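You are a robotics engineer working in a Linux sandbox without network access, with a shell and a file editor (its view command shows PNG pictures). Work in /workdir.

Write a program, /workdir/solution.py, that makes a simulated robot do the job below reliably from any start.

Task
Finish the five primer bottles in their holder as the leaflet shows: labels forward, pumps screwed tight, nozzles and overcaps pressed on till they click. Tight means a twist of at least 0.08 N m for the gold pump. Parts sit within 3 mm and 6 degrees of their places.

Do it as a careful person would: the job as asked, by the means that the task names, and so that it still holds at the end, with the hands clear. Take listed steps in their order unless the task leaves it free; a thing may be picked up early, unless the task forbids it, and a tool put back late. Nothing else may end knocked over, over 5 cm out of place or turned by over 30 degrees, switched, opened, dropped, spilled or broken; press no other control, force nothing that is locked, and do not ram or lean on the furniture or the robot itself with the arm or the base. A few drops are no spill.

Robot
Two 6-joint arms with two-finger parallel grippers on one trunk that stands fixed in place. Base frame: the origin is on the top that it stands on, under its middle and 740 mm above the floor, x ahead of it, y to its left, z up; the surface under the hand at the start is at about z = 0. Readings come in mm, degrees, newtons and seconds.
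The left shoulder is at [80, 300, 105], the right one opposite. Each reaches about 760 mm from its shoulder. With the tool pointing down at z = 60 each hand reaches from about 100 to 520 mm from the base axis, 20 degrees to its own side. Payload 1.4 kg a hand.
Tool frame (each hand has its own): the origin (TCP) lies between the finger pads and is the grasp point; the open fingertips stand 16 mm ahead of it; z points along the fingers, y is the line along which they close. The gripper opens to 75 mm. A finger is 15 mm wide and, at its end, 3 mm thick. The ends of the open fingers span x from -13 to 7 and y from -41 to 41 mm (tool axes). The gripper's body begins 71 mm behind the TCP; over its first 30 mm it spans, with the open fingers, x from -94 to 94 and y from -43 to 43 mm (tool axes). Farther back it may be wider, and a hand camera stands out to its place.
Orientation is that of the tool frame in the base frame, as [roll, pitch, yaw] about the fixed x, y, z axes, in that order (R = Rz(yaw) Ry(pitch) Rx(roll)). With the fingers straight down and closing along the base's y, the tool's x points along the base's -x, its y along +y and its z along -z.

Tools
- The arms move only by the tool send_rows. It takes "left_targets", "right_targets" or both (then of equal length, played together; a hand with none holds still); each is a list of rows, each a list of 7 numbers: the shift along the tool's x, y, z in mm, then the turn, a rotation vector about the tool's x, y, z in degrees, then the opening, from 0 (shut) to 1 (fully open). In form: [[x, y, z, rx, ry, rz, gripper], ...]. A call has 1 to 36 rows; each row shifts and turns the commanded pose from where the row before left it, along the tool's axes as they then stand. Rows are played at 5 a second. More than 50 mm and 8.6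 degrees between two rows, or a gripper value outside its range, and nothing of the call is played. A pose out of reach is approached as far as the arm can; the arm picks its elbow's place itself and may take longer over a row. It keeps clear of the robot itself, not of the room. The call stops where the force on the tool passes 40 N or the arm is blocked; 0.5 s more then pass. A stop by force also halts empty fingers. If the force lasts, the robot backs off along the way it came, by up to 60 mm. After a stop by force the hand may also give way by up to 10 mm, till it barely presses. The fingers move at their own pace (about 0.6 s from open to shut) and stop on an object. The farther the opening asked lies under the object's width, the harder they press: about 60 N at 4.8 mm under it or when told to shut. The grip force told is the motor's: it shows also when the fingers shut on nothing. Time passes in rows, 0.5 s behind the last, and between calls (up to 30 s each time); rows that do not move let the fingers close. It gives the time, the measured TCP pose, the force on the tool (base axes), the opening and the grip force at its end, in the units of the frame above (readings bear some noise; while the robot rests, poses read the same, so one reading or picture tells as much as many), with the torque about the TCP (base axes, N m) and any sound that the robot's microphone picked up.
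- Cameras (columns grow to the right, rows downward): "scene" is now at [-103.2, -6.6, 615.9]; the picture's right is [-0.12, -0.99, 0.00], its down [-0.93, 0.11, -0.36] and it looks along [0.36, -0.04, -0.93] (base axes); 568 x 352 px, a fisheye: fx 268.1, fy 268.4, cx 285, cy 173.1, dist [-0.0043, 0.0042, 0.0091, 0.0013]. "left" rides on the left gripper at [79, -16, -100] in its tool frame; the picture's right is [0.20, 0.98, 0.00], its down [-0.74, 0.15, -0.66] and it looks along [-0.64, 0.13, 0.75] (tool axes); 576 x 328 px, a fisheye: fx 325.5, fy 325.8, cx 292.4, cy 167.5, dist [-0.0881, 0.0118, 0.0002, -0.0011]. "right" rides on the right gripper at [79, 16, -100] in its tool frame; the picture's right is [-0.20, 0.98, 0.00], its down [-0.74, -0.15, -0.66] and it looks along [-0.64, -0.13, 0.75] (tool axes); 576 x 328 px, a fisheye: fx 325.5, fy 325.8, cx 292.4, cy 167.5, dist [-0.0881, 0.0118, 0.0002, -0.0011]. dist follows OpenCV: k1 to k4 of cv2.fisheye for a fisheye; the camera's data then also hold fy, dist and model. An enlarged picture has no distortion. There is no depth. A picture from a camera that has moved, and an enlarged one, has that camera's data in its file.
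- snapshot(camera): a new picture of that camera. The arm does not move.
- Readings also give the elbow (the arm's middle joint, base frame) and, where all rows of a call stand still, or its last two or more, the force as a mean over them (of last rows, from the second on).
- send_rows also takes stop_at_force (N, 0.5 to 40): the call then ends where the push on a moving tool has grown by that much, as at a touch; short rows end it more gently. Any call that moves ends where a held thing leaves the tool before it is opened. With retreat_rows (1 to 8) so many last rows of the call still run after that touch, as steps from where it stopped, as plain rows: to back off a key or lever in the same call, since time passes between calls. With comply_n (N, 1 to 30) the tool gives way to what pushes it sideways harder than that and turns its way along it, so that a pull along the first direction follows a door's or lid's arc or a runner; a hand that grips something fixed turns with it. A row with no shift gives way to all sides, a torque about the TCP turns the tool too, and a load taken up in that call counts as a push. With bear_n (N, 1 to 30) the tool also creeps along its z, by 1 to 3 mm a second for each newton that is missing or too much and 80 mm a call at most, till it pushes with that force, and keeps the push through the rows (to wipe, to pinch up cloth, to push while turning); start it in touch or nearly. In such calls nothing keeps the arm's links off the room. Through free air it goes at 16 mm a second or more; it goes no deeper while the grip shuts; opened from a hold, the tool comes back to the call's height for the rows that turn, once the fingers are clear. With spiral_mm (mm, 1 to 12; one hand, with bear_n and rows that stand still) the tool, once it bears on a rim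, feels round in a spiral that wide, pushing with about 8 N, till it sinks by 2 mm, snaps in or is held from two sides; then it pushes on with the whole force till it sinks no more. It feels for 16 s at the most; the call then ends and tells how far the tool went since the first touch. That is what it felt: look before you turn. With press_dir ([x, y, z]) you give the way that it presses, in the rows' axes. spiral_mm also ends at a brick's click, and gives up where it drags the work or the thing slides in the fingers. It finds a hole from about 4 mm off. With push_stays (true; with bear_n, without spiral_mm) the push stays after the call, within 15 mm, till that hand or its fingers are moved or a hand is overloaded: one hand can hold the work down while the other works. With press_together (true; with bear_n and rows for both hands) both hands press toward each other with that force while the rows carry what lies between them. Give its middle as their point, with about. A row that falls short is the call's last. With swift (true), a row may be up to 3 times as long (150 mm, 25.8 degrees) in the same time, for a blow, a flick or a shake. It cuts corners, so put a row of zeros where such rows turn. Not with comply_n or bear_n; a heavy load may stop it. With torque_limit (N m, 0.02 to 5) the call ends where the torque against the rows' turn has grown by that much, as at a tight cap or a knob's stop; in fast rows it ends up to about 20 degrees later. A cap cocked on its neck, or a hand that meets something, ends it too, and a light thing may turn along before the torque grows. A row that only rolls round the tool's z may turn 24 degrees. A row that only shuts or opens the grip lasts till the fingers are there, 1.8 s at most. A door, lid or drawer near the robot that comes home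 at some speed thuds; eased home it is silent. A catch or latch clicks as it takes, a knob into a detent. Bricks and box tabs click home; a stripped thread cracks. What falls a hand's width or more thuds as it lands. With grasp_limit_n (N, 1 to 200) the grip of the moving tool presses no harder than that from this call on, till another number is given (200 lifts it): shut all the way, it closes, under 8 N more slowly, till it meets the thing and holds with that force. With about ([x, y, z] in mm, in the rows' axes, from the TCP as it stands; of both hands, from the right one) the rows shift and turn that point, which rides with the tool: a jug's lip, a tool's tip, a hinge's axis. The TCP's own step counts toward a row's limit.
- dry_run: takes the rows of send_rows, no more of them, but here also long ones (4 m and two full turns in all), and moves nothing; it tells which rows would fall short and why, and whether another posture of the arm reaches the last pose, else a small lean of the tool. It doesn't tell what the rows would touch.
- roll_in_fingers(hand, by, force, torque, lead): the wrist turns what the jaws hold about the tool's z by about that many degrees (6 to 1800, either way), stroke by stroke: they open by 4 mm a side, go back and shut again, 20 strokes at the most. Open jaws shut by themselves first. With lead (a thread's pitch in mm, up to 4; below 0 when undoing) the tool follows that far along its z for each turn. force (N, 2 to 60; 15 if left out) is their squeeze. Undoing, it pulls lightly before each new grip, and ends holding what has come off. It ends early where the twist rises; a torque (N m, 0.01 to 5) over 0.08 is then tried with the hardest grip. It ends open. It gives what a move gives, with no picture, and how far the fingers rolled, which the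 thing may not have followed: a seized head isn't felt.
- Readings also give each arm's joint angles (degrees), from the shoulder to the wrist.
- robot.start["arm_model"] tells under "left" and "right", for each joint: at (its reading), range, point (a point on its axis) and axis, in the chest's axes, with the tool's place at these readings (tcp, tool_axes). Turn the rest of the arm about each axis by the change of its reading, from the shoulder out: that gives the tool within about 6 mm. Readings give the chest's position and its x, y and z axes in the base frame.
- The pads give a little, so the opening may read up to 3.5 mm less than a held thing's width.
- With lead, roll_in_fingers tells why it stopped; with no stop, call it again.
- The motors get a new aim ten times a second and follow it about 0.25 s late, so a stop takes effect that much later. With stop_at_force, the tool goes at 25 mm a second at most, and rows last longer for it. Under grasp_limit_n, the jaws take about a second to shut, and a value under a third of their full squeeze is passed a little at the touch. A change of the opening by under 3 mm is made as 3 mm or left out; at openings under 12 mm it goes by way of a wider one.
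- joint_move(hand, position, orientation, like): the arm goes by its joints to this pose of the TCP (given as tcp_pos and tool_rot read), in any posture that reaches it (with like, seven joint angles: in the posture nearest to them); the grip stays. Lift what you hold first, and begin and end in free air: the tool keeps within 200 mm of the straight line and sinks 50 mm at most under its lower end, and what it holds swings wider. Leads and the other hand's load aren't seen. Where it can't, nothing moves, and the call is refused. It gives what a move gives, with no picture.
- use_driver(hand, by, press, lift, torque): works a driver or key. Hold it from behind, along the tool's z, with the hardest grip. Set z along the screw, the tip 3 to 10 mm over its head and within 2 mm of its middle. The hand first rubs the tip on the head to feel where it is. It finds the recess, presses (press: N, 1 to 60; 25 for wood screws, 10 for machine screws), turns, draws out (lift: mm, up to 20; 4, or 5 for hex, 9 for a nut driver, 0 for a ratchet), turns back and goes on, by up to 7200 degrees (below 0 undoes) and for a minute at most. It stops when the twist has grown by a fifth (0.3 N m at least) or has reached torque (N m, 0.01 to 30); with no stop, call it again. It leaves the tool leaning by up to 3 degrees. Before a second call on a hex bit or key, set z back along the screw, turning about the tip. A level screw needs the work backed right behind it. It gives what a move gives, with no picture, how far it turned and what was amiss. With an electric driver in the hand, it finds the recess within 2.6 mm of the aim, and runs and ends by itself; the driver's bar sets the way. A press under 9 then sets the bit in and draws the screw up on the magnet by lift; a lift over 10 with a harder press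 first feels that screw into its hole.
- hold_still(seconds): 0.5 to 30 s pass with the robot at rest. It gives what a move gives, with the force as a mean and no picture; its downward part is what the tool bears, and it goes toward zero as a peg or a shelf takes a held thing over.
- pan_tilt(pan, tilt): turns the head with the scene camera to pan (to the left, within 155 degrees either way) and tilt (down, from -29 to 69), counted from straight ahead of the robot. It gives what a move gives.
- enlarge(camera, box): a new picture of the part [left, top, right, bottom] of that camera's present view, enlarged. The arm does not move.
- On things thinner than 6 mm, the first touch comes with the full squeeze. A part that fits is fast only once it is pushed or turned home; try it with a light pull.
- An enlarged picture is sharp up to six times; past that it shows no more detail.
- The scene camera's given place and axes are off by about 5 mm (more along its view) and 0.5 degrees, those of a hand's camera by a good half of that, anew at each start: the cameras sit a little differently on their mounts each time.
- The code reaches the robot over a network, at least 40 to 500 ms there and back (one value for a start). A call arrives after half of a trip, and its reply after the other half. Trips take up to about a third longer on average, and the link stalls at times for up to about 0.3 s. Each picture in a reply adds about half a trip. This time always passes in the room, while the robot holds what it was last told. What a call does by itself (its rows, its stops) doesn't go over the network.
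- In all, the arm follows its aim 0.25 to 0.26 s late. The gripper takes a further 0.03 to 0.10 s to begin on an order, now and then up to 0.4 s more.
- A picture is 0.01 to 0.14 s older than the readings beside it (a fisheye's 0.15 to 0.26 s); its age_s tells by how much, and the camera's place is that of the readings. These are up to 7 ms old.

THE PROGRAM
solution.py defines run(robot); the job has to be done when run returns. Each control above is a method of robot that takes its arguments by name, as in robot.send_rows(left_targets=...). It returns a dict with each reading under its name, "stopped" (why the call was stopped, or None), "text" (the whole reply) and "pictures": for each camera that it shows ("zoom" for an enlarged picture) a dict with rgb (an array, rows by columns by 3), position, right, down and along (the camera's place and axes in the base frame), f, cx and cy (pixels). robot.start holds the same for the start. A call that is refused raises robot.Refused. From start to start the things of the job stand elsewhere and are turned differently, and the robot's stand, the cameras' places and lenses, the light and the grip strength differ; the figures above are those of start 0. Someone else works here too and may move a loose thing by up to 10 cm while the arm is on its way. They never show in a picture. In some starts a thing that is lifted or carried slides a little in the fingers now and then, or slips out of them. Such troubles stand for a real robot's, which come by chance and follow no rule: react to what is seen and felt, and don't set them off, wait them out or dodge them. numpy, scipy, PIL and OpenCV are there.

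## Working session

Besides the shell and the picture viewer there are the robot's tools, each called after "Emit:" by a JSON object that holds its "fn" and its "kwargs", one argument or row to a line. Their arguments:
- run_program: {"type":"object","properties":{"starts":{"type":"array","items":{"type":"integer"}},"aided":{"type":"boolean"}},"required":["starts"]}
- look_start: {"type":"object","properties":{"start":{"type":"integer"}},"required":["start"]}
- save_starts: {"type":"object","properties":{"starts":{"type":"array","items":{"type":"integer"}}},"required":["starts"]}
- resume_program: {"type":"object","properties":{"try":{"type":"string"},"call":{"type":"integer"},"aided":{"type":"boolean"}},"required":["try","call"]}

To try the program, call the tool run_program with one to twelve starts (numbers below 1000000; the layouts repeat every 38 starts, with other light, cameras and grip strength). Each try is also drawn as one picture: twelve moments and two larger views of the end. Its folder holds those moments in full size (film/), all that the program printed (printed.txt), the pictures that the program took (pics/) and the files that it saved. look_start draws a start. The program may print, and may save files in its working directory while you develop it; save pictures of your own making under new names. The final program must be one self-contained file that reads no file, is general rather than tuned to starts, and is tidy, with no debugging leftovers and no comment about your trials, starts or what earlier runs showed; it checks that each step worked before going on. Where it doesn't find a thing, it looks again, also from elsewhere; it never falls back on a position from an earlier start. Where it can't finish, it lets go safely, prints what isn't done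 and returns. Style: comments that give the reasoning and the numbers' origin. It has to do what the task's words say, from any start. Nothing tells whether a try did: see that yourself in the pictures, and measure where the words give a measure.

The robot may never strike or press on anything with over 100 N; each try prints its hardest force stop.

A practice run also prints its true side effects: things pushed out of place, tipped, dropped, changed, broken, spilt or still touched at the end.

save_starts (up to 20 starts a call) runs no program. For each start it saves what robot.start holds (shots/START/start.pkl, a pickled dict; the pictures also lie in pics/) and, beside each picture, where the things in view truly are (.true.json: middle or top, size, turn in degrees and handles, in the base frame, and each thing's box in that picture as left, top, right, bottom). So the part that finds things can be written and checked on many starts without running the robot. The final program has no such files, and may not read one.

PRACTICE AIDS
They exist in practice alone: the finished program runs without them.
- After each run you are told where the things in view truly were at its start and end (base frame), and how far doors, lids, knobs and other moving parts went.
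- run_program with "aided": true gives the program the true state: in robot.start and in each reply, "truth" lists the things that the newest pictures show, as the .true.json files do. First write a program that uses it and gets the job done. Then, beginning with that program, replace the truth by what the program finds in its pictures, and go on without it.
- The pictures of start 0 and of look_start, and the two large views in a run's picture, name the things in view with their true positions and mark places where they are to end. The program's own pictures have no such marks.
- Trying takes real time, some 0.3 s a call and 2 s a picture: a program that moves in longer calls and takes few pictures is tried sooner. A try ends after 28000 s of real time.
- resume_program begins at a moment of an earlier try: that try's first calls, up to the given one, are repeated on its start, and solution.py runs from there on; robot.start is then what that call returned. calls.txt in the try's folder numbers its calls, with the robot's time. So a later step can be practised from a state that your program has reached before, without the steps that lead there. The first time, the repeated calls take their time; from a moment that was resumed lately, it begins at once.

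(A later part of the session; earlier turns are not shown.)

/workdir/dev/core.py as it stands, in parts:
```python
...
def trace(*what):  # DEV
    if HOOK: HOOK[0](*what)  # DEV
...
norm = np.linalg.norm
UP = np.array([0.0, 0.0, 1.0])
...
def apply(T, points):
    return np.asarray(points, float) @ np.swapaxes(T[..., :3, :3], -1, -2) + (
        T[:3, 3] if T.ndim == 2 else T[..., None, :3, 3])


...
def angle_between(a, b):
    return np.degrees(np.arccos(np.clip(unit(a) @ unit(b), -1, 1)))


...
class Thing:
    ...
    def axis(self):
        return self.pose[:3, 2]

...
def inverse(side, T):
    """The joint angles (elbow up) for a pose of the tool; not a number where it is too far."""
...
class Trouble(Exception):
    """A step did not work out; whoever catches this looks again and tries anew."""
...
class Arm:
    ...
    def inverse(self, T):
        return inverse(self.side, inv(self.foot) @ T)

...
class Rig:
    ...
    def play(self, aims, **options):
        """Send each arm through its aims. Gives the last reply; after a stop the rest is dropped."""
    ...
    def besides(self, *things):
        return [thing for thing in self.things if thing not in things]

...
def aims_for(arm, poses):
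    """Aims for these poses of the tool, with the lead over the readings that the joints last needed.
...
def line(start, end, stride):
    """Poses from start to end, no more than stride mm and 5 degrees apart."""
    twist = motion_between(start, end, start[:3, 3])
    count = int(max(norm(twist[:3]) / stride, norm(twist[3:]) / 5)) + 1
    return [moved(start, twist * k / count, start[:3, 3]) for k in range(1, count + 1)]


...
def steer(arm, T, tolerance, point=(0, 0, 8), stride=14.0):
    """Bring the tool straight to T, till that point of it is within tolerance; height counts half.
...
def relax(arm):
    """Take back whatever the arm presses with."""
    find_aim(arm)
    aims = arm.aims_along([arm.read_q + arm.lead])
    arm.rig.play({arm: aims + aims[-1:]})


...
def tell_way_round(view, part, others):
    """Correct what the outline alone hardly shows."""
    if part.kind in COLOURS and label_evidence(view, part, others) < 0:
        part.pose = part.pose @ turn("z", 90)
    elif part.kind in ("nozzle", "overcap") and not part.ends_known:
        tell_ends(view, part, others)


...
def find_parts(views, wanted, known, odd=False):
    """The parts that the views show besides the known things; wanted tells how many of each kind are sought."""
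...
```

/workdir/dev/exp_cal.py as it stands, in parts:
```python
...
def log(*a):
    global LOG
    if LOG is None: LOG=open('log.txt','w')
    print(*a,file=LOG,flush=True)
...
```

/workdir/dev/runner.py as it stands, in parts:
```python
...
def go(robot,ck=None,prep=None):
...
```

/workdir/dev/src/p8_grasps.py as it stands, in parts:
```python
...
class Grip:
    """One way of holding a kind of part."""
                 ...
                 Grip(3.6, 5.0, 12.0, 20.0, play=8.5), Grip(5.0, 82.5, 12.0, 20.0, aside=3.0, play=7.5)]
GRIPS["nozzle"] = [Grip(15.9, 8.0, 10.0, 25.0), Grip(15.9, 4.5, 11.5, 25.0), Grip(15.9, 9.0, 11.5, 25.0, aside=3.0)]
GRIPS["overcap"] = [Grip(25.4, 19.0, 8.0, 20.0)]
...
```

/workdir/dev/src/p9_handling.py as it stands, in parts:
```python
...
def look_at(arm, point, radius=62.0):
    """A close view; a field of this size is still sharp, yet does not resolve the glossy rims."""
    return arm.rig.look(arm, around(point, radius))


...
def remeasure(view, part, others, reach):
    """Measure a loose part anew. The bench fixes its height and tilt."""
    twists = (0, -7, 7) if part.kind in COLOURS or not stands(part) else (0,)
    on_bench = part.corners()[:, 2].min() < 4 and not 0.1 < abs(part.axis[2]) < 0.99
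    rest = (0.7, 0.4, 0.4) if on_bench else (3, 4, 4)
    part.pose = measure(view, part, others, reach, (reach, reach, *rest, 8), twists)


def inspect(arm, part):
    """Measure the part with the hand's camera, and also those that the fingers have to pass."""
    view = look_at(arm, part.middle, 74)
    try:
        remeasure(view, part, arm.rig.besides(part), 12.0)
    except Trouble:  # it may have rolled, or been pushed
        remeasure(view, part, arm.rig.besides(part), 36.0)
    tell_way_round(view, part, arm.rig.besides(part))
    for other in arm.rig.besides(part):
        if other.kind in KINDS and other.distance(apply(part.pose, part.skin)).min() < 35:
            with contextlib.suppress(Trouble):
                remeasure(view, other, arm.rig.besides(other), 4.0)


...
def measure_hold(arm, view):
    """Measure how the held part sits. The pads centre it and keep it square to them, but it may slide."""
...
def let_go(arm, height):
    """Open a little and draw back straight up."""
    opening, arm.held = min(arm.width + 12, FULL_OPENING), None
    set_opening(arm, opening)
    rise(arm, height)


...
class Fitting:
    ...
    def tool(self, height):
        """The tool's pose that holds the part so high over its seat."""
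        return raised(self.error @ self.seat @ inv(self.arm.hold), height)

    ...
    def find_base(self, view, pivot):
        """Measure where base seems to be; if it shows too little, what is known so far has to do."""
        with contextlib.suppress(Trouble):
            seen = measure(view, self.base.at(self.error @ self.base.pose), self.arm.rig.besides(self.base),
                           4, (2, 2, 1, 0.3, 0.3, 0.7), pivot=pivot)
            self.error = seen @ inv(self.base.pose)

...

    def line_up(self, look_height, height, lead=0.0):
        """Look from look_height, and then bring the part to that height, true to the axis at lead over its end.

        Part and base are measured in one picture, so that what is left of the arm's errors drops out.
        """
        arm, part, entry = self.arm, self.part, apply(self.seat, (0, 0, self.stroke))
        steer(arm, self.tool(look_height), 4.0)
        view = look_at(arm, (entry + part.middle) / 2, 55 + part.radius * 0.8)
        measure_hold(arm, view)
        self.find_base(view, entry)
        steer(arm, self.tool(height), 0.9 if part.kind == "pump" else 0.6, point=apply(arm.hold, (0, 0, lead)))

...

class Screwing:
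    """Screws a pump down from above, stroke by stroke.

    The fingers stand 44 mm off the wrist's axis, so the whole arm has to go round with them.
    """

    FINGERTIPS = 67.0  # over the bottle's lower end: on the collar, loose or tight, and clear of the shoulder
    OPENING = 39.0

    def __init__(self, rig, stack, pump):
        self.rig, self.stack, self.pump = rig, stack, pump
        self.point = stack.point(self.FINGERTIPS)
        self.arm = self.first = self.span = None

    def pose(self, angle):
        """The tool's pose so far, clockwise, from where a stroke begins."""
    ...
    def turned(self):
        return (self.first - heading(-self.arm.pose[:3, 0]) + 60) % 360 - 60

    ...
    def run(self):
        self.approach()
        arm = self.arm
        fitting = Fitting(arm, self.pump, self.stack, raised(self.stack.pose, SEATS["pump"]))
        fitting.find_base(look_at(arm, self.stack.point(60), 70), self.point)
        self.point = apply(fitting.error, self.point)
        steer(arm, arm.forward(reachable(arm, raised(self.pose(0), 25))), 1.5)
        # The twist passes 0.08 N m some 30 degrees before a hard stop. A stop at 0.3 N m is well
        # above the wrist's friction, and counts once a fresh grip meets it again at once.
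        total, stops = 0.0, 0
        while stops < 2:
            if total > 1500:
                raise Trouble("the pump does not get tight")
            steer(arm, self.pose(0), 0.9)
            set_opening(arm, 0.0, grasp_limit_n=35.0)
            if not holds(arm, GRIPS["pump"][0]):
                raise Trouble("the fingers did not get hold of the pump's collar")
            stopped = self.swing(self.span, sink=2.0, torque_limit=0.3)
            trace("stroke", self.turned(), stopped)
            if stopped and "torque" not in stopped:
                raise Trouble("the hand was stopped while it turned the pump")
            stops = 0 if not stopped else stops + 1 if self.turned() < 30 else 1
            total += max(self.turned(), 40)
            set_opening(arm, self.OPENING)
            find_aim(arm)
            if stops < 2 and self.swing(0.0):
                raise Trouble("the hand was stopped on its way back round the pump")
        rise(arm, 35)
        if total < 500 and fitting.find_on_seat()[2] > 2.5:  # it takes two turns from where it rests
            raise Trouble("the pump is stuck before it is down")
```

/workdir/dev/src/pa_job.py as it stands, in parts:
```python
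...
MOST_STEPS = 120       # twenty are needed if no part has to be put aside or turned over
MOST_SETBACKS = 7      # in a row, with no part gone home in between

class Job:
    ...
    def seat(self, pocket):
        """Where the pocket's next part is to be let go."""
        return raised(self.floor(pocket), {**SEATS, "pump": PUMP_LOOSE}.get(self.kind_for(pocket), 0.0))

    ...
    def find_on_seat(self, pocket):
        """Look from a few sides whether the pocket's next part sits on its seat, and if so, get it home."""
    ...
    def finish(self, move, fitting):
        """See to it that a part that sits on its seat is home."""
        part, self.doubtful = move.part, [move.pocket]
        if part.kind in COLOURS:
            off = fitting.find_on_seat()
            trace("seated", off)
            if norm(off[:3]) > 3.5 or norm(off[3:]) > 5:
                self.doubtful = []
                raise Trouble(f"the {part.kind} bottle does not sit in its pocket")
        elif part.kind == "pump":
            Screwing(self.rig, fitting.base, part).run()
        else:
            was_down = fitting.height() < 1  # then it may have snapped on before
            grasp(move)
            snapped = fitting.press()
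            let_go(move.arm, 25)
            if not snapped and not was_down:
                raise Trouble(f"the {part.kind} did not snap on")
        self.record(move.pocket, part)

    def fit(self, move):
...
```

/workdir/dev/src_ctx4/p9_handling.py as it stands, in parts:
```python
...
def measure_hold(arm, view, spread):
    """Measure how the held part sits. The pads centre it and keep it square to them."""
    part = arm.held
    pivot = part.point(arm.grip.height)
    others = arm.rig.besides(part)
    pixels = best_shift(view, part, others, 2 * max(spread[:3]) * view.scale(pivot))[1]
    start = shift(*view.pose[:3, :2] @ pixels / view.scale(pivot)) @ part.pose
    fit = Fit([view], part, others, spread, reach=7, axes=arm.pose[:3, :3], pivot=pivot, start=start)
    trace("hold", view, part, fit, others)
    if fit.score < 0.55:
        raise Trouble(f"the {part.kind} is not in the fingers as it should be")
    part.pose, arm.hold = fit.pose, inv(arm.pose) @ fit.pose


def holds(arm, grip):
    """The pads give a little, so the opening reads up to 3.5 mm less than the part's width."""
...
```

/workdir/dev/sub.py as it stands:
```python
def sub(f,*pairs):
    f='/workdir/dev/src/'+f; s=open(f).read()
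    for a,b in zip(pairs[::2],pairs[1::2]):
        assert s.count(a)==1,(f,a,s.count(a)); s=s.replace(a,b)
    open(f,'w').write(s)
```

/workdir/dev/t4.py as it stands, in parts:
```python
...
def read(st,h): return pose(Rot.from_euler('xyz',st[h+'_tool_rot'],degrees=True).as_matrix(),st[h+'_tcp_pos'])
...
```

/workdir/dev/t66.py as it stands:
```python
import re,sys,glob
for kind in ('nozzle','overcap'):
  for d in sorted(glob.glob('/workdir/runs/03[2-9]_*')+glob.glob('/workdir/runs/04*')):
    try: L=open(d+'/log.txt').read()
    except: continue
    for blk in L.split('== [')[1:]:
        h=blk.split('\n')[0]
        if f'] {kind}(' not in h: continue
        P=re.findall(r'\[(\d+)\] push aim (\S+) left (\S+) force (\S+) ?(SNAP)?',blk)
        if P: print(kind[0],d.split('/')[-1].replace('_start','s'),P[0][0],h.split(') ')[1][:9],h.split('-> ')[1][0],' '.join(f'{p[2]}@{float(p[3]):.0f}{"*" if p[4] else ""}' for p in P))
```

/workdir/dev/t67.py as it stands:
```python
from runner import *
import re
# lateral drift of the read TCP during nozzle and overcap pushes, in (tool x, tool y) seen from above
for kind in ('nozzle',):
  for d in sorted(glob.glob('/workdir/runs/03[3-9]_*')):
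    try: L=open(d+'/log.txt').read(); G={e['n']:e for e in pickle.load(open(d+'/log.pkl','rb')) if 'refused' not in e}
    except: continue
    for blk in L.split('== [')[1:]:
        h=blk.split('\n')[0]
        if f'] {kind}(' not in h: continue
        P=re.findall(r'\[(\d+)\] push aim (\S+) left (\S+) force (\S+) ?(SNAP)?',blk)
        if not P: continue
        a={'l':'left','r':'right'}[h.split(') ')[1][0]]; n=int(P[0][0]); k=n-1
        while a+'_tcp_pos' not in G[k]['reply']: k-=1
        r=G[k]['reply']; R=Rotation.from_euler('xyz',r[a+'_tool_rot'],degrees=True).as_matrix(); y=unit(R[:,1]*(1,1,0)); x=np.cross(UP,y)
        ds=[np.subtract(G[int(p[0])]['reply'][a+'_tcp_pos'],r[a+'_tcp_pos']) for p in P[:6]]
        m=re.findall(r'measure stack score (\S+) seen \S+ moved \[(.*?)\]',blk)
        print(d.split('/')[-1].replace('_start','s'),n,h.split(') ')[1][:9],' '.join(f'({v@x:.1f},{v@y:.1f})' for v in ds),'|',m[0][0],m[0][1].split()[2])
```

```bash
cd /workdir/dev; python t66.py | grep -E " 03[789]" | head -120
```

```text
n 037s3 721 l slant15 0 7.2@6 3.5@9 -0.7@14*
n 037s3 742 l slant7  1 5.4@8 2.7@12 -1.1@16*
n 037s3 769 l slant15 2 5.4@7 3.0@12 -1.0@15*
n 037s3 798 l slant8  3 5.7@4 3.1@9 -0.8@11*
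n 037s3 821 l slant15 4 5.8@3 4.1@7 2.4@11 1.3@11 -2.5@14*
n 037s4 796 l slant15 0 5.7@3 4.1@10 -1.2@11*
n 037s4 824 l slant15 1 6.2@-0 3.7@10 -0.6@14*
n 037s4 852 l slant15 2 7.0@3 4.0@10 0.1@15*
n 037s4 878 l slant15 3 6.2@4 4.5@9 -0.7@8*
n 037s4 910 l slant15 4 6.4@4 4.2@10 2.7@14 -1.6@16*
n 037s5 707 l slant15 0 6.5@5 3.8@5 -0.8@11*
n 037s5 732 l slant15 1 6.3@6 3.2@12 -0.9@14*
n 037s5 759 l slant15 2 7.2@4 5.0@7 3.4@11 -1.3@12*
n 037s5 792 l slant30 3 7.8@4 6.3@6 4.6@9 3.9@13 -0.9@14*
n 037s5 817 r slant7  4 5.4@3 4.0@9 2.0@13 -2.1@17*
n 039s10 960 l slant8  0 6.3@5 3.2@12 -0.8@12*
n 039s10 988 l slant15 1 7.2@4 5.4@7 2.5@13 -1.4@16*
n 039s10 1017 l slant15 2 7.2@4 5.4@7 3.0@10 -1.3@10*
n 039s10 1048 l slant15 3 5.3@2 4.5@8 3.1@9 0.7@12 -3.0@13*
n 039s10 1087 l slant38 4 6.2@4 5.8@6 3.6@10 1.7@10 -2.6@12*
n 039s12 753 r slant38 0 9.6@2 7.8@5 7.0@7 5.6@13 4.4@14 -1.9@11*
n 039s12 781 r slant22 1 6.9@4 4.6@4 2.4@13 -0.9@16*
n 039s12 812 r slant15 2 6.7@3 3.8@10 2.5@13 -1.3@17*
n 039s12 840 r slant15 3 6.0@5 4.3@9 -1.0@12*
n 039s12 866 r slant15 4 4.7@5 4.1@9 -0.5@13*
n 039s8 863 l slant8  0 4.5@7 -1.1@13*
n 039s8 888 l slant15 1 7.1@6 6.3@11 5.9@15 -3.3@17 -3.6@21 -7.3@26 -10.8@30*
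n 039s8 924 l slant0  2 6.5@4 3.9@9 3.0@14 -1.8@17*
n 039s8 950 l slant15 3 7.6@2 5.7@7 4.0@9 2.8@12 -1.4@15*
n 039s8 980 l slant23 4 7.3@5 6.4@8 4.6@10 3.2@13 -0.4@13*
n 039s9 753 l slant15 0 6.9@4 4.1@7 2.6@13 -2.2@15*
n 039s9 782 l slant0  1 6.4@2 5.1@8 2.9@11 -1.0@16 -4.9@15 -6.4@23 -10.5@27 2.1@6 3.1@12 3.9@13 1.9@16 -5.7@14 -27.7@10
o 037s3 848 l slant15 0 11.7@0 3.0@1 0.3@6 -1.0@13*
o 037s3 878 l slant23 1 15.5@1 4.4@1 -0.5@6 -1.9@12*
o 037s3 913 r slant22 2 9.8@1 0.1@3 0.4@4 -1.7@2*
o 037s3 939 l slant45 3 12.5@0 2.5@-1 0.7@7 0.7@8 -0.9@11*
o 037s3 971 r slant30 4 15.6@2 6.6@2 0.3@6 -0.9@9*
o 037s4 932 l slant15 0 12.8@2 3.6@1 0.6@9 -0.8@12*
o 037s4 959 l slant15 1 12.1@2 3.2@1 0.7@9 -0.9@14*
o 037s4 984 l slant8  2 13.6@1 5.4@0 1.1@7 -2.1@12*
o 037s4 1018 r slant30 3 8.2@1 6.8@2 0.9@6 0.2@8 -1.2@9*
o 037s4 1049 r slant22 4 10.6@1 1.5@2 1.0@6 0.3@7 -1.2@9*
o 037s5 843 r slant22 0 11.9@3 4.0@1 0.5@2 -0.1@9 -1.6@10*
o 037s5 868 r slant15 1 13.9@-2 5.6@2 0.5@5 -0.3@8 -1.8@11*
o 037s5 902 r slant15 2 11.2@-2 2.1@1 0.3@6 -1.1@8*
o 037s5 925 r slant15 3 13.3@1 3.7@1 0.4@6 -1.1@10*
o 037s5 948 r slant15 4 14.7@1 5.3@1 0.1@6 -1.6@12*
o 039s10 1115 l slant30 0 14.2@-0 4.1@1 1.0@5 -1.0@10*
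o 039s10 1146 l slant15 1 13.3@3 2.3@-1 -0.3@8*
o 039s10 1170 l slant38 2 14.8@2 5.9@2 1.1@6 -0.2@8*
o 039s10 1203 l slant45 3 15.6@3 6.5@2 2.0@4 1.1@8 -0.0@10 -1.5@12*
o 039s10 1232 r slant15 4 15.3@0 5.2@3 -0.1@8 -1.7@10*
o 039s12 892 r slant23 0 14.8@1 4.0@-1 0.3@2 -1.4@10*
o 039s12 922 r slant15 1 15.2@1 6.4@3 5.2@8 -0.9@6*
o 039s12 950 r slant45 2 12.9@2 6.6@2 1.5@6 1.2@8 -0.0@11*
o 039s12 978 r slant15 3 13.6@2 4.0@1 0.1@8 -1.2@12*
o 039s12 1005 r slant30 4 14.6@0 6.5@3 0.9@6 -0.4@11*
o 039s8 1016 r slant37 0 11.7@0 0.7@2 0.4@4 0.1@9 -1.5@8*
o 039s8 1046 r slant30 2 15.8@-0 5.9@2 0.3@4 -0.2@6 -1.5@8*
o 039s8 1080 r slant15 3 15.1@-1 4.5@1 0.2@7 -1.1@9*
o 039s8 1110 r slant30 4 16.8@1 7.9@3 6.9@9 5.9@12 4.4@13 -3.9@15 -4.9@17*
o 039s8 1164 r slant23 1 12.7@3 2.8@1 0.9@3 0.3@8 -0.5@9 -1.3@13 -2.9@13*
```

```bash
cd /workdir/dev; python t67.py 2>&1 | grep -E "^03[789]" | head -70; ls /workdir/runs | tail -30
```

```text
037s3 721 l slant15 (-0.8,-0.2) (-1.2,0.5) (-0.9,0.5) | 0.88 0.9
037s3 742 l slant7  (3.1,2.1) (6.4,3.6) (6.0,3.7) | 0.78 0.9
037s3 769 l slant15 (-2.4,0.2) (-2.3,-0.1) (-2.9,-0.8) | 0.84 0.4
037s3 798 l slant8  (-0.1,1.1) (1.7,1.9) (3.8,3.3) | 0.74 0.4
037s3 821 l slant15 (-1.7,-0.4) (-1.5,-0.0) (-1.6,0.0) (-2.5,-0.2) (-2.5,-0.4) | 0.75 1.3
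037s4 796 l slant15 (-0.9,-0.7) (-1.5,-0.0) (-2.5,-0.3) | 0.82 0.8
037s4 824 l slant15 (-2.8,-0.3) (-3.8,1.6) (-3.8,1.2) | 0.83 0.7
037s4 852 l slant15 (-0.7,-0.6) (-1.0,-0.5) (-3.3,-0.6) | 0.89 0.5
037s4 878 l slant15 (-1.5,-0.9) (-0.7,-0.5) (-1.1,-1.0) | 0.84 0.5
037s4 910 l slant15 (-1.2,-1.0) (-1.4,-1.1) (-1.1,-2.0) (-2.0,-2.3) | 0.58 0.6
037s5 707 l slant15 (-0.9,-1.0) (-0.6,-1.1) (-1.5,-0.4) | 0.84 1.
037s5 732 l slant15 (-1.5,-0.1) (-1.6,-0.5) (-2.0,-1.2) | 0.78 0.2
037s5 759 l slant15 (-1.4,-0.4) (-1.9,-1.4) (-1.8,-1.8) (-2.2,-1.4) | 0.78 1.2
037s5 792 l slant30 (-0.9,1.3) (-2.5,1.4) (-6.4,2.4) (-6.5,2.1) (-7.9,2.0) | 0.81 0.8
037s5 817 r slant7  (-1.1,-0.2) (-1.1,0.1) (-1.1,-0.1) (-0.9,-0.8) | 0.83 0.7
039s10 960 l slant8  (-0.9,0.5) (-0.8,1.2) (-0.7,0.8) | 0.84 0.9
039s10 988 l slant15 (-0.4,-1.8) (-0.3,-1.4) (-0.4,-1.6) (-0.6,-1.6) | 0.85 0.9
039s10 1017 l slant15 (-2.1,2.0) (-2.8,1.2) (-3.0,1.1) (-3.6,0.9) | 0.77 1.2
039s10 1048 l slant15 (-0.5,-0.4) (-0.4,-1.3) (-0.5,-1.1) (-0.8,-1.6) (-2.1,-2.2) | 0.78 1.4
039s10 1087 l slant38 (-4.5,1.3) (-7.6,1.4) (-8.0,1.9) (-9.6,1.2) (-10.4,0.0) | 0.68 1.1
039s12 753 r slant38 (-3.1,-1.0) (-10.1,-1.9) (-10.9,-2.7) (-12.5,-1.7) (-14.4,-2.3) (-19.4,-3.3) | 0.79 0.
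039s12 781 r slant22 (-1.1,-0.9) (-2.0,-0.1) (-2.0,-0.9) (-2.3,-1.7) | 0.90 0.6
039s12 812 r slant15 (-1.4,-0.5) (-1.4,0.2) (-1.9,0.5) (-3.3,0.1) | 0.83 0.6
039s12 840 r slant15 (-0.5,0.2) (-1.0,0.8) (-1.8,0.1) | 0.83 0.6
039s12 866 r slant15 (-1.0,0.3) (-1.3,0.3) (-3.0,-0.6) | 0.82 0.9
039s8 863 l slant8  (-0.6,0.3) (-0.6,0.6) | 0.84 0.6
039s8 888 l slant15 (1.6,1.3) (1.6,0.7) (1.6,0.2) (2.1,0.0) (2.4,-0.4) (2.1,-0.2) | 0.86 0.6
039s8 924 l slant0  (0.0,-1.6) (0.6,-1.1) (2.7,-2.0) (5.4,-2.4) | 0.74 1.
039s8 950 l slant15 (0.8,-0.4) (4.4,0.4) (5.7,0.8) (5.4,1.1) (5.8,1.6) | 0.80 0.3
039s8 980 l slant23 (-0.5,0.2) (-2.5,0.7) (-2.7,1.1) (-4.6,0.7) (-5.5,-0.2) | 0.67 0.3
039s9 753 l slant15 (-0.2,-0.5) (-0.7,0.7) (-0.8,0.6) (-3.1,1.1) | 0.88 0.4
039s9 782 l slant0  (-0.2,-0.7) (0.6,-0.8) (1.8,-1.1) (3.4,-1.6) (5.8,-1.4) (6.3,-1.3) | 0.82 1.1
028_start0
028_start1
028_start3
028_start7
029_start38
029_start39
029_start41
029_start45
030_start38
030_start39
030_start41
030_start45
031_start39
032_start39
033_start11
033_start2
033_start3
033_start6
034_start2
035_start2
036_start2
037_start2
037_start3
037_start4
037_start5
038_start4
039_start10
039_start12
039_start8
039_start9
```

```bash
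cd /workdir/dev; grep -n "SHAPES\[" src/p1_geometry.py src/p2_vision.py | head; sed -n 150,218p src/p1_geometry.py
```

```text
src/p1_geometry.py:166:SHAPES["pump"] = [
src/p1_geometry.py:172:SHAPES["nozzle"] = [lathe([(7.95, 0), (7.95, 13), (6.9, 14)], "white")]
src/p1_geometry.py:173:SHAPES["overcap"] = [lathe([(12.7, 0), (12.7, 29.3), (12.1, 30)], "dark")]
src/p1_geometry.py:174:SHAPES["holder"] = [box((-31.8, 31.8), (-151.85, 151.85), (0, HOLDER_TOP), "slate"),
src/p1_geometry.py:177:SHAPES["rack"] = [box((-120.1, 120.1), (-20, 20), (0, 58.1), "white"),
src/p1_geometry.py:188:        self.pieces = SHAPES[kind] if pieces is None else pieces


# The sizes below were measured in enlarged pictures. A part's frame lies in the middle of
# its lower end, with z along its axis; a bottle has the same label toward +x and -x.
COLOURS = ("green", "yellow", "orange", "pink", "purple")  # the leaflet's order, left to right
PITCH, HOLDER_TOP, POCKET_FLOOR = 60.0, 25.35, 6.0


def bottle_shape(colour):
    body = [rounded_square(*row) for row in ((16.4, 2.8, 0), (17, 3.3, 0.8), (17, 3.3, 59.2), (16.3, 2.8, 60.3))]
    return [Piece(np.vstack(body + [ring(8, 62, n=20)]), colour),
            lathe([(8, 62), (8.7, 66), (8.7, 72.5), (7.7, 75.8)], colour),
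            disc(6.7, 75.8, "dark")] + [box((x,), (-13.1, 13.1), (27.7, 50.1), "light") for x in (-17, 17)]


SHAPES = {colour: bottle_shape(colour) for colour in COLOURS}
SHAPES["pump"] = [
    lathe([(12, 52.3), (12.5, 52.8), (12.5, 68.8), (12.1, 69.2)], "gold"),  # collar
    lathe([(10.2, 69.2), (10.2, 75.3), (9.6, 75.9)], "gold"),               # the step that takes the overcap
    lathe([(2.5, 75.9), (2.5, 85.4), (1.9, 86)], "white"),                  # stem
    lathe([(1.8, 34.2), (4.6, 41.4), (4.6, 52.3)], "white"),                # pump body
    lathe([(1.8, 0), (1.8, 34.2)], "white")]                                # dip tube
SHAPES["nozzle"] = [lathe([(7.95, 0), (7.95, 13), (6.9, 14)], "white")]
SHAPES["overcap"] = [lathe([(12.7, 0), (12.7, 29.3), (12.1, 30)], "dark")]
SHAPES["holder"] = [box((-31.8, 31.8), (-151.85, 151.85), (0, HOLDER_TOP), "slate"),
                    box((-12, 12), (-176, 176), (0, 7), "slate", traced=False)] + [
    box((-17.55, 17.55), (y - 17.55, y + 17.55), (HOLDER_TOP - 1.27,), "dark") for y in PITCH * np.arange(-2, 3)]
SHAPES["rack"] = [box((-120.1, 120.1), (-20, 20), (0, 58.1), "white"),
                  box((-144, 144), (-12, 12), (0, 7), "white", traced=False)] + [
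    disc(5.74, 58.1, "dark", x=x) for x in 48.0 * np.arange(-2, 3)]


class Thing:
    """Something in the room: its kind, its pose and the pieces that it is made of."""

    def __init__(self, kind, pose, pieces=None):
        self.kind, self.pose = kind, pose
        self.quality, self.ends_known = 1.0, False  # how well it matched when found; whether its open end has been made out
        self.pieces = SHAPES[kind] if pieces is None else pieces
        corners = np.vstack([piece.corners for piece in self.pieces])
        self.local_middle = (corners.min(0) + corners.max(0)) / 2
        self.radius = norm(corners - self.local_middle, axis=1).max()
        self.skin = np.vstack([piece.corners[::5 if piece.round else 2] for piece in self.pieces if piece.solid])

    @property
    def middle(self):
        return apply(self.pose, self.local_middle)

    @property
    def axis(self):
        return self.pose[:3, 2]

    def point(self, height):
        """The point of its axis at that height over its lower end."""
        return apply(self.pose, (0, 0, height))

    def corners(self):
        return apply(self.pose, np.vstack([piece.corners for piece in self.pieces]))

    def distance(self, points):
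        local = apply(inv(self.pose), points)
        return np.min([piece.distance(local) for piece in self.pieces if piece.solid], axis=0)

    def at(self, pose):
        """A copy of it in another pose."""
        other = object.__new__(Thing)
        other.__dict__.update(self.__dict__, pose=pose)
        return other
```

```bash
cd /workdir/dev; sed -n 150,313p src/p2_vision.py
```

```text
class Outline:
    """Points along the visible edges of a thing's pieces, with outward normals in the picture.

    With free, all of the outline counts, shown or not. With plain, an edge counts whatever
    its colours are: that suits a thing that is known to be there, in any shade and before any background.
    """

    def __init__(self, view, thing, others, count=160, free=False, plain=False):
        hulls = []
        for piece in thing.pieces:
            corners = view.in_front(apply(thing.pose, piece.corners))
            if piece.traced and len(corners) > 2:
                pixels = view.project(corners)
                order = cv2.convexHull(pixels.astype(np.float32), returnPoints=False)[:, 0]
                order = np.r_[order, order[0]]
                hulls.append((piece, corners[order], pixels[order]))
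        length = sum(norm(np.diff(pixels, axis=0), axis=1).sum() for _, _, pixels in hulls)
        spacing = np.clip(length / count, 2.0, 12.0)
        points, normals, owners = [np.zeros((0, 3))], [np.zeros((0, 2))], []
        for piece, corners, pixels in hulls:
            sides = np.diff(pixels, axis=0) + 1e-9
            run = np.r_[0, np.cumsum(norm(sides, axis=1))]
            at = np.arange(min(spacing, run[-1]) / 2, run[-1], spacing)
            side = np.searchsorted(run, at) - 1
            share = ((at - run[side]) / (run[side + 1] - run[side]))[:, None]
            nearness = 1 / view.depth(corners)[:, None]  # so that the points are evenly spread in the picture
            first, second = nearness[side] * (1 - share), nearness[side + 1] * share
            points.append((corners[side] * first + corners[side + 1] * second) / (first + second))
            normals.append(unit(sides[side])[:, ::-1] * (1, -1))
            owners += [piece] * len(at)
        points, normals, owners = np.vstack(points), np.vstack(normals), np.array(owners)
        keep = view.shows(view.project(points)) | free
        self.total = len(points)
        points, normals, owners = points[keep], normals[keep], owners[keep]

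        # An edge is of no use where something stands before it, or has its colour behind it.
        colours = np.array([piece.colour for piece in owners], dtype="U8")
        slack = np.array([0.8 if piece.solid else 3.0 for piece in owners])
        nearest, alike = np.full(len(points), np.inf), np.zeros(len(points), bool)
        around = [thing] + [other for other in others if other is not thing] + view.robot_parts * (not free)
        for other, piece, reach in first_hits(view.eye, unit(points - view.eye), around):
            if other is thing:
                reach[owners == piece] = np.inf
            closer = reach < nearest
            nearest[closer] = reach[closer]
            alike[closer] = (colours[closer] == piece.colour) & (other is thing or not plain)
        visible = nearest > norm(points - view.eye, axis=1) - slack
        keep = visible & ~alike
        self.points, self.normals, self.colours = points[keep], normals[keep], colours[keep]
        self.owners, self.pixels = owners[keep], view.project(points[keep])
        self.view, self.floor = view, 0.55 if plain else 0.12
        self.scale = view.scale(self.points.mean(0) if keep.any() else thing.middle)
        self.gap = max(2.0, 0.9 * self.scale)  # glossy rims mirror the bench; judge past them

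    def likeness(self, pixels):
        """Each point's own colour map, read at pixels (one row of them for each point)."""
        values = np.zeros(pixels.shape[:-1], np.float32)
        for colour in set(self.colours):
            mine = self.colours == colour
            values[mine] = sample(self.view.likeness(colour), pixels[mine])
        return values

    def contrast(self, offsets, gap):
        """How much more the inside than the outside has the right colour, offsets away."""
        at = self.pixels[:, None] + offsets
        across = gap * self.normals[:, None]
        return np.clip(self.likeness(at - across) - self.likeness(at + across), -0.3, 1.0)

    def agreement(self, offsets):
        """For each column of offsets, how well the outline lies on edges if its points are moved by them."""
        at, across = self.pixels[:, None] + offsets, 0.7 * self.gap * self.normals[:, None]
        inner, outer = sample(self.view.rgb, at - across), sample(self.view.rgb, at + across)
        sharpness = np.minimum(norm(inner - outer, axis=-1) / (inner + outer + 40).mean(-1) / 0.1, 1)
        return (sharpness * (self.floor + (1 - self.floor) * self.contrast(offsets, self.gap))).mean(0)

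    def edges(self, reach):
        """The likeliest edge along each normal: its offset in pixels and its worth from 0 to 1."""
        offsets = np.arange(-reach - 1.5, reach + 1.6, 0.5)
        line = offsets[None, :, None] * self.normals[:, None]
        tangents = (self.normals[:, ::-1] * (1, -1))[:, None]
        profile = sum(sample(self.view.rgb, self.pixels[:, None] + line + k * tangents) for k in (-1.2, 0, 1.2))
        slope = norm(profile[:, 4:] - profile[:, :-4], axis=2)
        relative = slope / (profile[:, 2:-2].mean(2) + 60)
        offsets = offsets[2:-2]
        contrast = np.maximum(self.contrast(line[:, 2:-2], self.gap), 0)
        peak = np.zeros(slope.shape, bool)
        peak[:, 1:-1] = (slope[:, 1:-1] >= slope[:, :-2]) & (slope[:, 1:-1] > slope[:, 2:])
        worth = peak * np.minimum(relative / 0.12, 1) * (self.floor + (1 - self.floor) * contrast)
        best = np.clip((worth * np.sqrt(relative) * np.exp(-(offsets / reach) ** 2)).argmax(1), 1, len(offsets) - 2)
        rows = np.arange(len(best))
        before, top, after = (slope[rows, best + k] for k in (-1, 0, 1))
        between = np.clip(0.5 * (before - after) / np.minimum(before - 2 * top + after, -1e-9), -0.5, 0.5)
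        return offsets[best] + 0.5 * between, worth[rows, best]


def best_shift(view, thing, others, reach):
    """Slide the outline over the picture by up to reach pixels; gives (score, shift in pixels)."""
    outline = Outline(view, thing, others, count=90)
    if len(outline.pixels) < 12:
        return 0.0, np.zeros(2)
    best = np.zeros(2)
    while True:
        gap = max(reach / 7, 1.0)
        ticks = np.arange(-reach, reach + 0.01, gap)
        offsets = best + np.stack(np.meshgrid(ticks, ticks), -1).reshape(-1, 2)
        scores = outline.contrast(offsets[None], max(gap * 0.8, outline.gap * 0.8)).sum(0)
        best = offsets[scores.argmax()]
        if gap <= 1.5:
            # A half hidden thing has to match better than a free one to score as much.
            return scores.max() / (0.7 * len(outline.pixels) + 0.3 * outline.total), best
        reach = gap * 1.5


class Fit:
    """A thing's pose as fitted to views, starting from a pose that is known to within spread.

    spread holds six standard deviations: shifts along and turns about axes (a 3 x 3 matrix
    of columns), through the point pivot. Afterwards score is the share of the visible
    outline that lies on edges, count the number of its points, and seen their share of all.
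    """

    def __init__(self, views, thing, others, spread, reach=6.0, axes=np.eye(3), pivot=None, start=None, plain=False):
        pivot = thing.middle if pivot is None else pivot
        frame = np.kron(np.eye(2), axes)
        prior = frame @ np.diag(1 / np.square(spread)) @ frame.T
        self.pose, self.pivot, self.plain = thing.pose if start is None else start, pivot, plain
        self.score = self.seen = self.count = 0
        self.information = np.zeros((6, 6))
        for pixels in np.r_[np.geomspace(max(reach, 2.0), 2.0, 4), 2.0]:
            current = thing.at(self.pose)
            found = [self._measure(view, current, [o for o in others if o is not thing], pixels) for view in views]
            found = [each for each in found if each]
            if not found:
                self.score = self.seen = self.count = 0
                return
            slopes, offsets, worth, noise, seen = (np.concatenate(column) for column in zip(*found))
            so_far, change = motion_between(thing.pose, self.pose, pivot), np.zeros(6)
            for width in (pixels, pixels / 2, pixels / 3):
                miss = offsets - slopes @ change
                weight = worth / noise ** 2 / (1 + (miss / width) ** 2) ** 2
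                self.information = slopes.T @ (slopes * weight[:, None])
                change = np.linalg.solve(self.information + prior, slopes.T @ (weight * offsets) - prior @ so_far)
            self.pose = moved(self.pose, change, pivot)
            tolerance = 1.0 + noise.min() / 3
            self.score = np.mean(np.minimum(worth / 0.5, 1) * (abs(offsets - slopes @ change) < tolerance))
            self.seen, self.count = seen.max(), len(offsets)
        self.covariance = inv(self.information + prior)

    def _measure(self, view, thing, others, reach):
        outline = Outline(view, thing, others, count=220, plain=self.plain)
        count = len(outline.pixels)
        if count < 10:
            return None
        offsets, worth = outline.edges(reach)
        flat = (outline.pixels - view.centre) / view.f
        in_camera = np.c_[outline.normals, -(outline.normals * flat).sum(1)]
        along = in_camera @ view.pose[:3, :3].T * (view.f / view.depth(outline.points))[:, None]
        slopes = np.c_[along, np.radians(np.cross(outline.points - self.pivot, along))]
        # Neighbouring edge points err alike, so together they count as about 25 independent
        # ones, each good to 0.4 px or to the 0.1 mm that the shapes are known to.
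        noise = np.hypot(0.4, 0.1 * outline.scale) * np.sqrt(max(count / 25, 1))
        return slopes, offsets, worth, np.full(count, noise), [count / outline.total]
```

```bash
cd /workdir/dev; grep -n "stroke" exp_cal.py | head -3; for d in /workdir/runs/03[3-9]_*; do python - "$d" <<'E'
import sys,re
d=sys.argv[1]
try: L=open(d+'/log.txt').read()
except: sys.exit()
for blk in L.split('== [')[1:]:
    S=re.findall(r'stroke (\S+) (.*)',blk)
    if S: print(d[-11:].replace('_start','s').split('/')[-1],' '.join(f"{float(a):.0f}{'*' if 'torque' in b or 'True' in b or 'stop' in b else ''}" for a,b in S))
E
done | awk '{printf "%s | ", $0; if (NR%3==0) print ""}'
```

```text
033s11 189 189 189 175* 26* | 033s11 190 190 189 170* 19* | 033s11 189 190 189 159* 7* | 
033s11 189 189 190 169* 15* | 033s11 189 190 189 177* 24* | 033s2 189 189 189 163* 14* | 
033s2 189 189 189 173* 39* 24* | 033s2 189 190 189 173* 23* | 033s3 189 189 189 162* 14* | 
033s3 189 189 189 176* 28* | 033s3 189 189 189 175* 24* | 033s3 190 189 189 159* 9* | 
033s3 189 189 189 171* 17* | 033s6 189 189 189 159* 7* | 033s6 190 189 190 167* 17* | 
033s6 189 189 189 162* 14* | 033s6 190 190 190 163* 12* | 033s6 189 189 189 164* 15* | 
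037s2 190 189 190 156* 7* | 037s2 189 189 189 173* 24* | 037s2 189 189 189 171* 21* | 
037s2 189 189 189 160* 8* | 037s3 190 189 189 156* 10* | 037s3 189 189 189 162* 14* | 
037s3 189 189 189 163* 6* | 037s3 189 189 189 176* 25* | 037s3 189 189 189 170* 18* | 
037s4 189 190 190 157* 4* | 037s4 189 189 189 164* 16* | 037s4 189 189 189 175* 24* | 
037s4 189 189 189 171* 18* | 037s4 189 189 189 159* 6* | 037s5 189 189 189 162* 12* | 
037s5 189 189 190 158* 11* | 037s5 189 190 189 157* 5* | 037s5 189 189 189 169* 19* | 
037s5 190 190 189 154* 2* | 038s4 189 189 190 166* 16* | 038s4 189 189 189 159* 5* | 
039s10 189 189 189 168* 16* | 039s10 189 189 189 171* 54* 54* 53* 53* 54* 54* 55* 54* 53* 54* 54* 54* 54* 54* 54* 20* 22* | 039s10 189 189 189 170* 21* | 
039s10 190 190 189 155* 8* | 039s10 189 189 189 165* 16* | 039s12 189 189 189 176* 8* | 
039s12 190 189 189 156* 8* | 039s12 189 190 189 176* 10* | 039s12 188 189 189 159* 6* | 
039s12 189 189 189 170* 18* | 039s8 189 189 189 180* 9* | 039s8 189 189 189 175* 25* | 
039s8 189 189 189 167* 19* | 039s8 189 189 189 167* 26* | 039s8 190 189 190 87* 8* | 
039s9 189 190 189 157* 5* | 039s9 190 189 189 159* 4* | 039s9 189 189 189 171* 19* | 
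039s9 189 190 189 174* 27* | 039s9 189 189 189 174* 24* | 
```

```bash
cd /workdir/dev; rm -rf src_ctx10; cp -r src src_ctx10; cat > e1.py <<'E'
from sub import sub
s=open('src/p9_handling.py').read()
a=s.index('    def line_up(self'); b=s.index('class Screwing:')
new='''    def check(self):
        """Make sure that the part, which has been let go, sits on its seat. A nozzle that has not snapped on is 4 mm higher."""
        off = self.find_on_seat()
        trace("seated", off)
        if norm(off[:2]) > 3 or abs(off[2]) > 2.7 or norm(off[3:]) > 6:
            raise Trouble(f"the {self.part.kind} does not sit as it should")

    def line_up(self, look_height, *heights, lead=0.0):
        """Look from look_height, and then bring the part to these heights, true to the axis at lead over its end.

        Part and base are measured in one picture, so that what is left of the arm's errors drops out.
        """
        arm, part, entry = self.arm, self.part, apply(self.seat, (0, 0, self.stroke))
        steer(arm, self.tool(look_height), 4.0)
        view = look_at(arm, (entry + part.middle) / 2, 55 + part.radius * 0.8)
        measure_hold(arm, view)
        self.find_base(view, entry)
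        for height in heights:
            steer(arm, self.tool(height), 0.9 if part.kind == "pump" else 0.6, point=apply(arm.hold, (0, 0, lead)))

    def lower(self):
        """Aim up to 6 mm past the seat. The arm gives by 1 to 3 mm for each newton, so the force grows gently."""
        arm, start = self.arm, self.height()
        heights = np.linspace(start, -6, int((start + 6) / 3.5) + 2)[1:]
        for some in np.array_split(heights, max(len(heights) // 3, 1)):
            reply = arm.rig.play({arm: aims_for(arm, [self.tool(height) for height in some])})
            trace("push", some[-1], self.height(), reply[arm.name + "_ft_force"][2], 0)
            if reply["stopped"] or reply[arm.name + "_ft_force"][2] > 12:
                break
        relax(arm)

    def insert(self):
        """Lower the held bottle or pump till it rests on its seat, and let go."""
        for _ in range(3):
            self.line_up(self.stroke + 13, self.stroke + 4)
            with contextlib.suppress(Blocked):
                if self.part.kind == "pump":  # the thin tube finds its way, but the collar has little play
                    self.line_up(20, 14, lead=52)
                self.lower()
                if abs(self.height()) < 4:
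                    return let_go(self.arm, 30)
            relax(self.arm)
        raise Trouble(f"the {self.part.kind} does not go in")

    def press(self):
        """Press the held nozzle or overcap till it snaps on, which takes 10 to 19 N. Tells whether it did.

        Under the load the wrist gives way sideways, too, so each stride aims anew at the axis.
        """
        arm, snaps, free_lead = self.arm, self.arm.rig.snaps, self.arm.lead
        try:
            for _ in range(22):
                reply = arm.rig.play({arm: aims_for(arm, line(arm.pose, self.tool(self.height() - 6), 3.5))})
                arm.lead, force = inverse(arm.side, arm.aim) - arm.read_q, reply[arm.name + "_ft_force"][2]
                trace("push", norm((self.part.pose - self.error @ self.seat)[:2, 3]) * 10, self.height(), force, arm.rig.snaps - snaps)
                if arm.rig.snaps > snaps or reply["stopped"] or force > 27 or self.height() < -5:
                    return arm.rig.snaps > snaps
            return False
        finally:
            arm.lead = free_lead
            relax(arm)

    def press_on(self):
        """Bring the held nozzle or overcap home, and let go.

        Once it may have entered it is raised but little and is let go in any case, as it would take
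        the bottle along. One that has tipped in the fingers has not entered, and is kept.
        """
        self.line_up(self.stroke + 13, self.stroke + 4, self.stroke + 1)
        try:
            for tries_left in (2, 1, 0):
                if self.press():
                    break
                if not tries_left:
                    raise Trouble(f"the {self.part.kind} did not snap on")
                height = min(self.stroke, self.height() + 8)
                self.line_up(height + 3, height + 1)
        finally:
            if angle_between(self.part.axis, UP) < 15:
                let_go(self.arm, 25)
        self.check()


'''
s=s[:a]+new+s[b:]
open('src/p9_handling.py','w').write(s)
sub('p9_handling.py','OPENING = 39.0','OPENING = 50.0  # on their way back the fingers stray by up to 8 mm',
'''counts once a fresh grip meets it again at once.''','''counts once a fresh grip meets it again.''',
'''stops = 0 if not stopped else stops + 1 if self.turned() < 30 else 1''','''stops = stops + 1 if stopped else 0''',
'''    try:
        remeasure(view, part, arm.rig.besides(part), 12.0)
    except Trouble:  # it may have rolled, or been pushed
        remeasure(view, part, arm.rig.besides(part), 36.0)
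    tell_way_round(view, part, arm.rig.besides(part))
    for other in arm.rig.besides(part):
''','''    others = arm.rig.besides(part)
    try:
        remeasure(view, part, others, 12.0)
    except Trouble:  # it may have been pushed, or rest otherwise than it seemed from afar
        found = [each for odd in (False, True) for each in find_parts([view], {part.kind: 1}, others, odd)]
        if found:
            part.pose, part.ends_known = max(found, key=lambda each: each.quality).pose, False
        remeasure(view, part, others, 4.0 if found else 36.0)
    tell_way_round(view, part, others)
    for other in others:
''')
sub('p8_grasps.py','GRIPS["nozzle"] = [Grip(15.9, 8.0, 10.0, 25.0)','GRIPS["nozzle"] = [Grip(15.9, 8.0, 10.0, 42.0)')
sub('pa_job.py','''            off = fitting.find_on_seat()
            trace("seated", off)
            if norm(off[:3]) > 3.5 or norm(off[3:]) > 5:
                self.doubtful = []
                raise Trouble(f"the {part.kind} bottle does not sit in its pocket")
''','''            self.doubtful = []  # unless it sits there, it counts as loose
            fitting.check()
''','''            if not snapped and not was_down:
                raise Trouble(f"the {part.kind} did not snap on")
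''','''            if not snapped and not was_down:
                raise Trouble(f"the {part.kind} did not snap on")
            fitting.check()
''','MOST_SETBACKS = 7 ','MOST_SETBACKS = 12')
E
python e1.py; python build.py; grep -n "seated" exp_cal.py runner.py; grep -h "seated" /workdir/runs/03[3-9]_*/log.txt | head -70 | cut -c1-90 | paste - - 
```

```text
  [160] seated [ 0.1  0.1 -0.1 -0.1  0.1 -0. ]	  [188] seated [-0.3 -0.1  0.6 -0.1  0.1  0.2]
  [218] seated [-0.4 -0.2  0.7 -0.3 -0.2  0.4]	  [241] seated [-0.4 -0.2  0.3 -0.2  0.   0.2]
  [293] seated [ 0.2 -0.6  0.4  0.1  0.1 -0.3]	  [179] seated [ 0.3 -1.   1.1  0.1  0.   0. ]
  [211] seated [ 0.5 -0.3  0.4 -0.3 -0.2 -0.3]	  [234] seated [ 0.2 -0.4  0.7 -0.5 -0.4  0.6]
  [263] seated [-0.5 -0.8  0.8 -0.1  0.1  0. ]	  [297] seated [ 0.1  0.4  0.8  0.   0.1 -0.1]
  [122] seated [-0.9  0.4  0.  -0.2  0.2 -0.2]	  [154] seated [0.  0.5 0.9 0.  0.2 0.9]
  [183] seated [ 0.3 -0.7  0.5 -0.3 -0.1  0.4]	  [212] seated [ 0.3  0.   0.7 -0.2 -0.1  0.7]
  [241] seated [0.1 0.8 0.4 0.4 0.2 0.1]	  [453] seated [1.2 0.7 0.3 0.4 0.3 0.1]
  [476] seated [-0.2 -0.7  0.3 -0.6 -0.1 -0.3]	  [507] seated [-0.1 -0.7  0.5 -0.3 -0.  -0. ]
  [535] seated [ 0.5 -0.6  0.3 -0.2  0.  -0.3]	  [567] seated [-0.  -0.3  0.1  0.1 -0.1  0.6]
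  [173] seated [ 0.4 -0.8  0.8  0.  -0.   0. ]	  [202] seated [ 0.6 -0.3  0.4 -0.4 -0.3 -0.3]
  [233] seated [-0.9 -0.4  0.3 -0.4 -0.2  0.2]	  [266] seated [-0.9 -0.7  0.5 -0.3  0.3  0.1]
  [292] seated [ 0.4  0.5  0.4  0.8 -0.3  0.6]	  [126] seated [-0.1 -0.1 -0.  -0.2  0.2  0. ]
  [148] seated [ 0.3 -0.8  0.6 -0.3 -0.1  0.4]	  [177] seated [-0.5  0.4  0.6  0.5  0.2  0.4]
  [205] seated [-0.1  0.5  0.6  0.   0.2  0.6]	  [232] seated [ 0.2  0.9  0.2  0.3  0.3 -0.7]
  [165] seated [ 0.3  0.8 -0.   0.3 -0.2  0.9]	  [191] seated [ 0.3 -0.4  0.5 -0.2  0.1 -0.5]
  [224] seated [ 0.3  0.8  0.3 -0.1 -0.1 -0.1]	  [252] seated [ 0.3 -0.6  0.6  0.1 -0.1  0.7]
  [280] seated [-1.  -0.1  2.7  0.1  0.9  0.7]	  [119] seated [-0.2 -0.1 -0.1  0.2 -0.   0.2]
  [141] seated [-0.3 -0.2  1.4 -0.4 -0.1  0.2]	  [174] seated [ 0.   1.   0.7 -0.8 -0.1 -0.8]
  [201] seated [ 0.   0.8  0.4  0.   0.2 -1.4]	  [230] seated [-0.2 -0.8  0.9 -0.1 -0.2  0.2]
  [92] seated [ 0.2 -0.2  1.8 -0.3 -0.6 -0.8]	  [170] seated [-0.3 -0.  -0.2  0.2 -0.2 -0.2]
  [193] seated [ 0.5  0.3  0.3 -0.4 -0.1  0. ]	  [219] seated [ 0.8  0.7 -0.1  0.2 -0.3  0.1]
  [247] seated [0.  1.3 0.5 0.6 0.1 0.8]	  [276] seated [-0.1 -1.2  0.7 -0.4  0.1  0.1]
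  [125] seated [ 0.5 -0.2  0.4 -0.1 -0.2  0. ]	  [157] seated [-0.1 -0.4 -0.7 -0.5 -0.1  0. ]
  [184] seated [-0.   0.7  0.1 -0.1  0.1 -0.1]	  [218] seated [-0.4 -0.1  0.4 -0.5  0.1  0.3]
  [243] seated [ 0.3 -0.4  0.3  0.3  0.1  0.3]	  [133] seated [ 0.4  0.5  0.4  0.3  0.1 -0.5]
  [160] seated [ 0.6 -0.3  0.4 -0.4 -0.2  0.1]	  [187] seated [-0.4 -0.1  0.5 -0.3 -0.1  0.2]
  [216] seated [-0.4 -0.4  0.3  0.3  0.2 -0.3]	  [248] seated [ 0.7  0.6  0.1 -0.2  0.1  0.7]
  [123] seated [ 0.6  0.4 -0.2  0.1  0.   0.7]	  [151] seated [-0.2  0.1  0.5  0.5  0.6 -0.1]
  [179] seated [ 0.4  0.4  0.6 -0.5 -0.2  0.5]	  [204] seated [0.  0.7 0.3 0.4 0.1 0.6]
  [258] seated [-0.1 -0.9  0.3  0.7  0.   0.9]	
```

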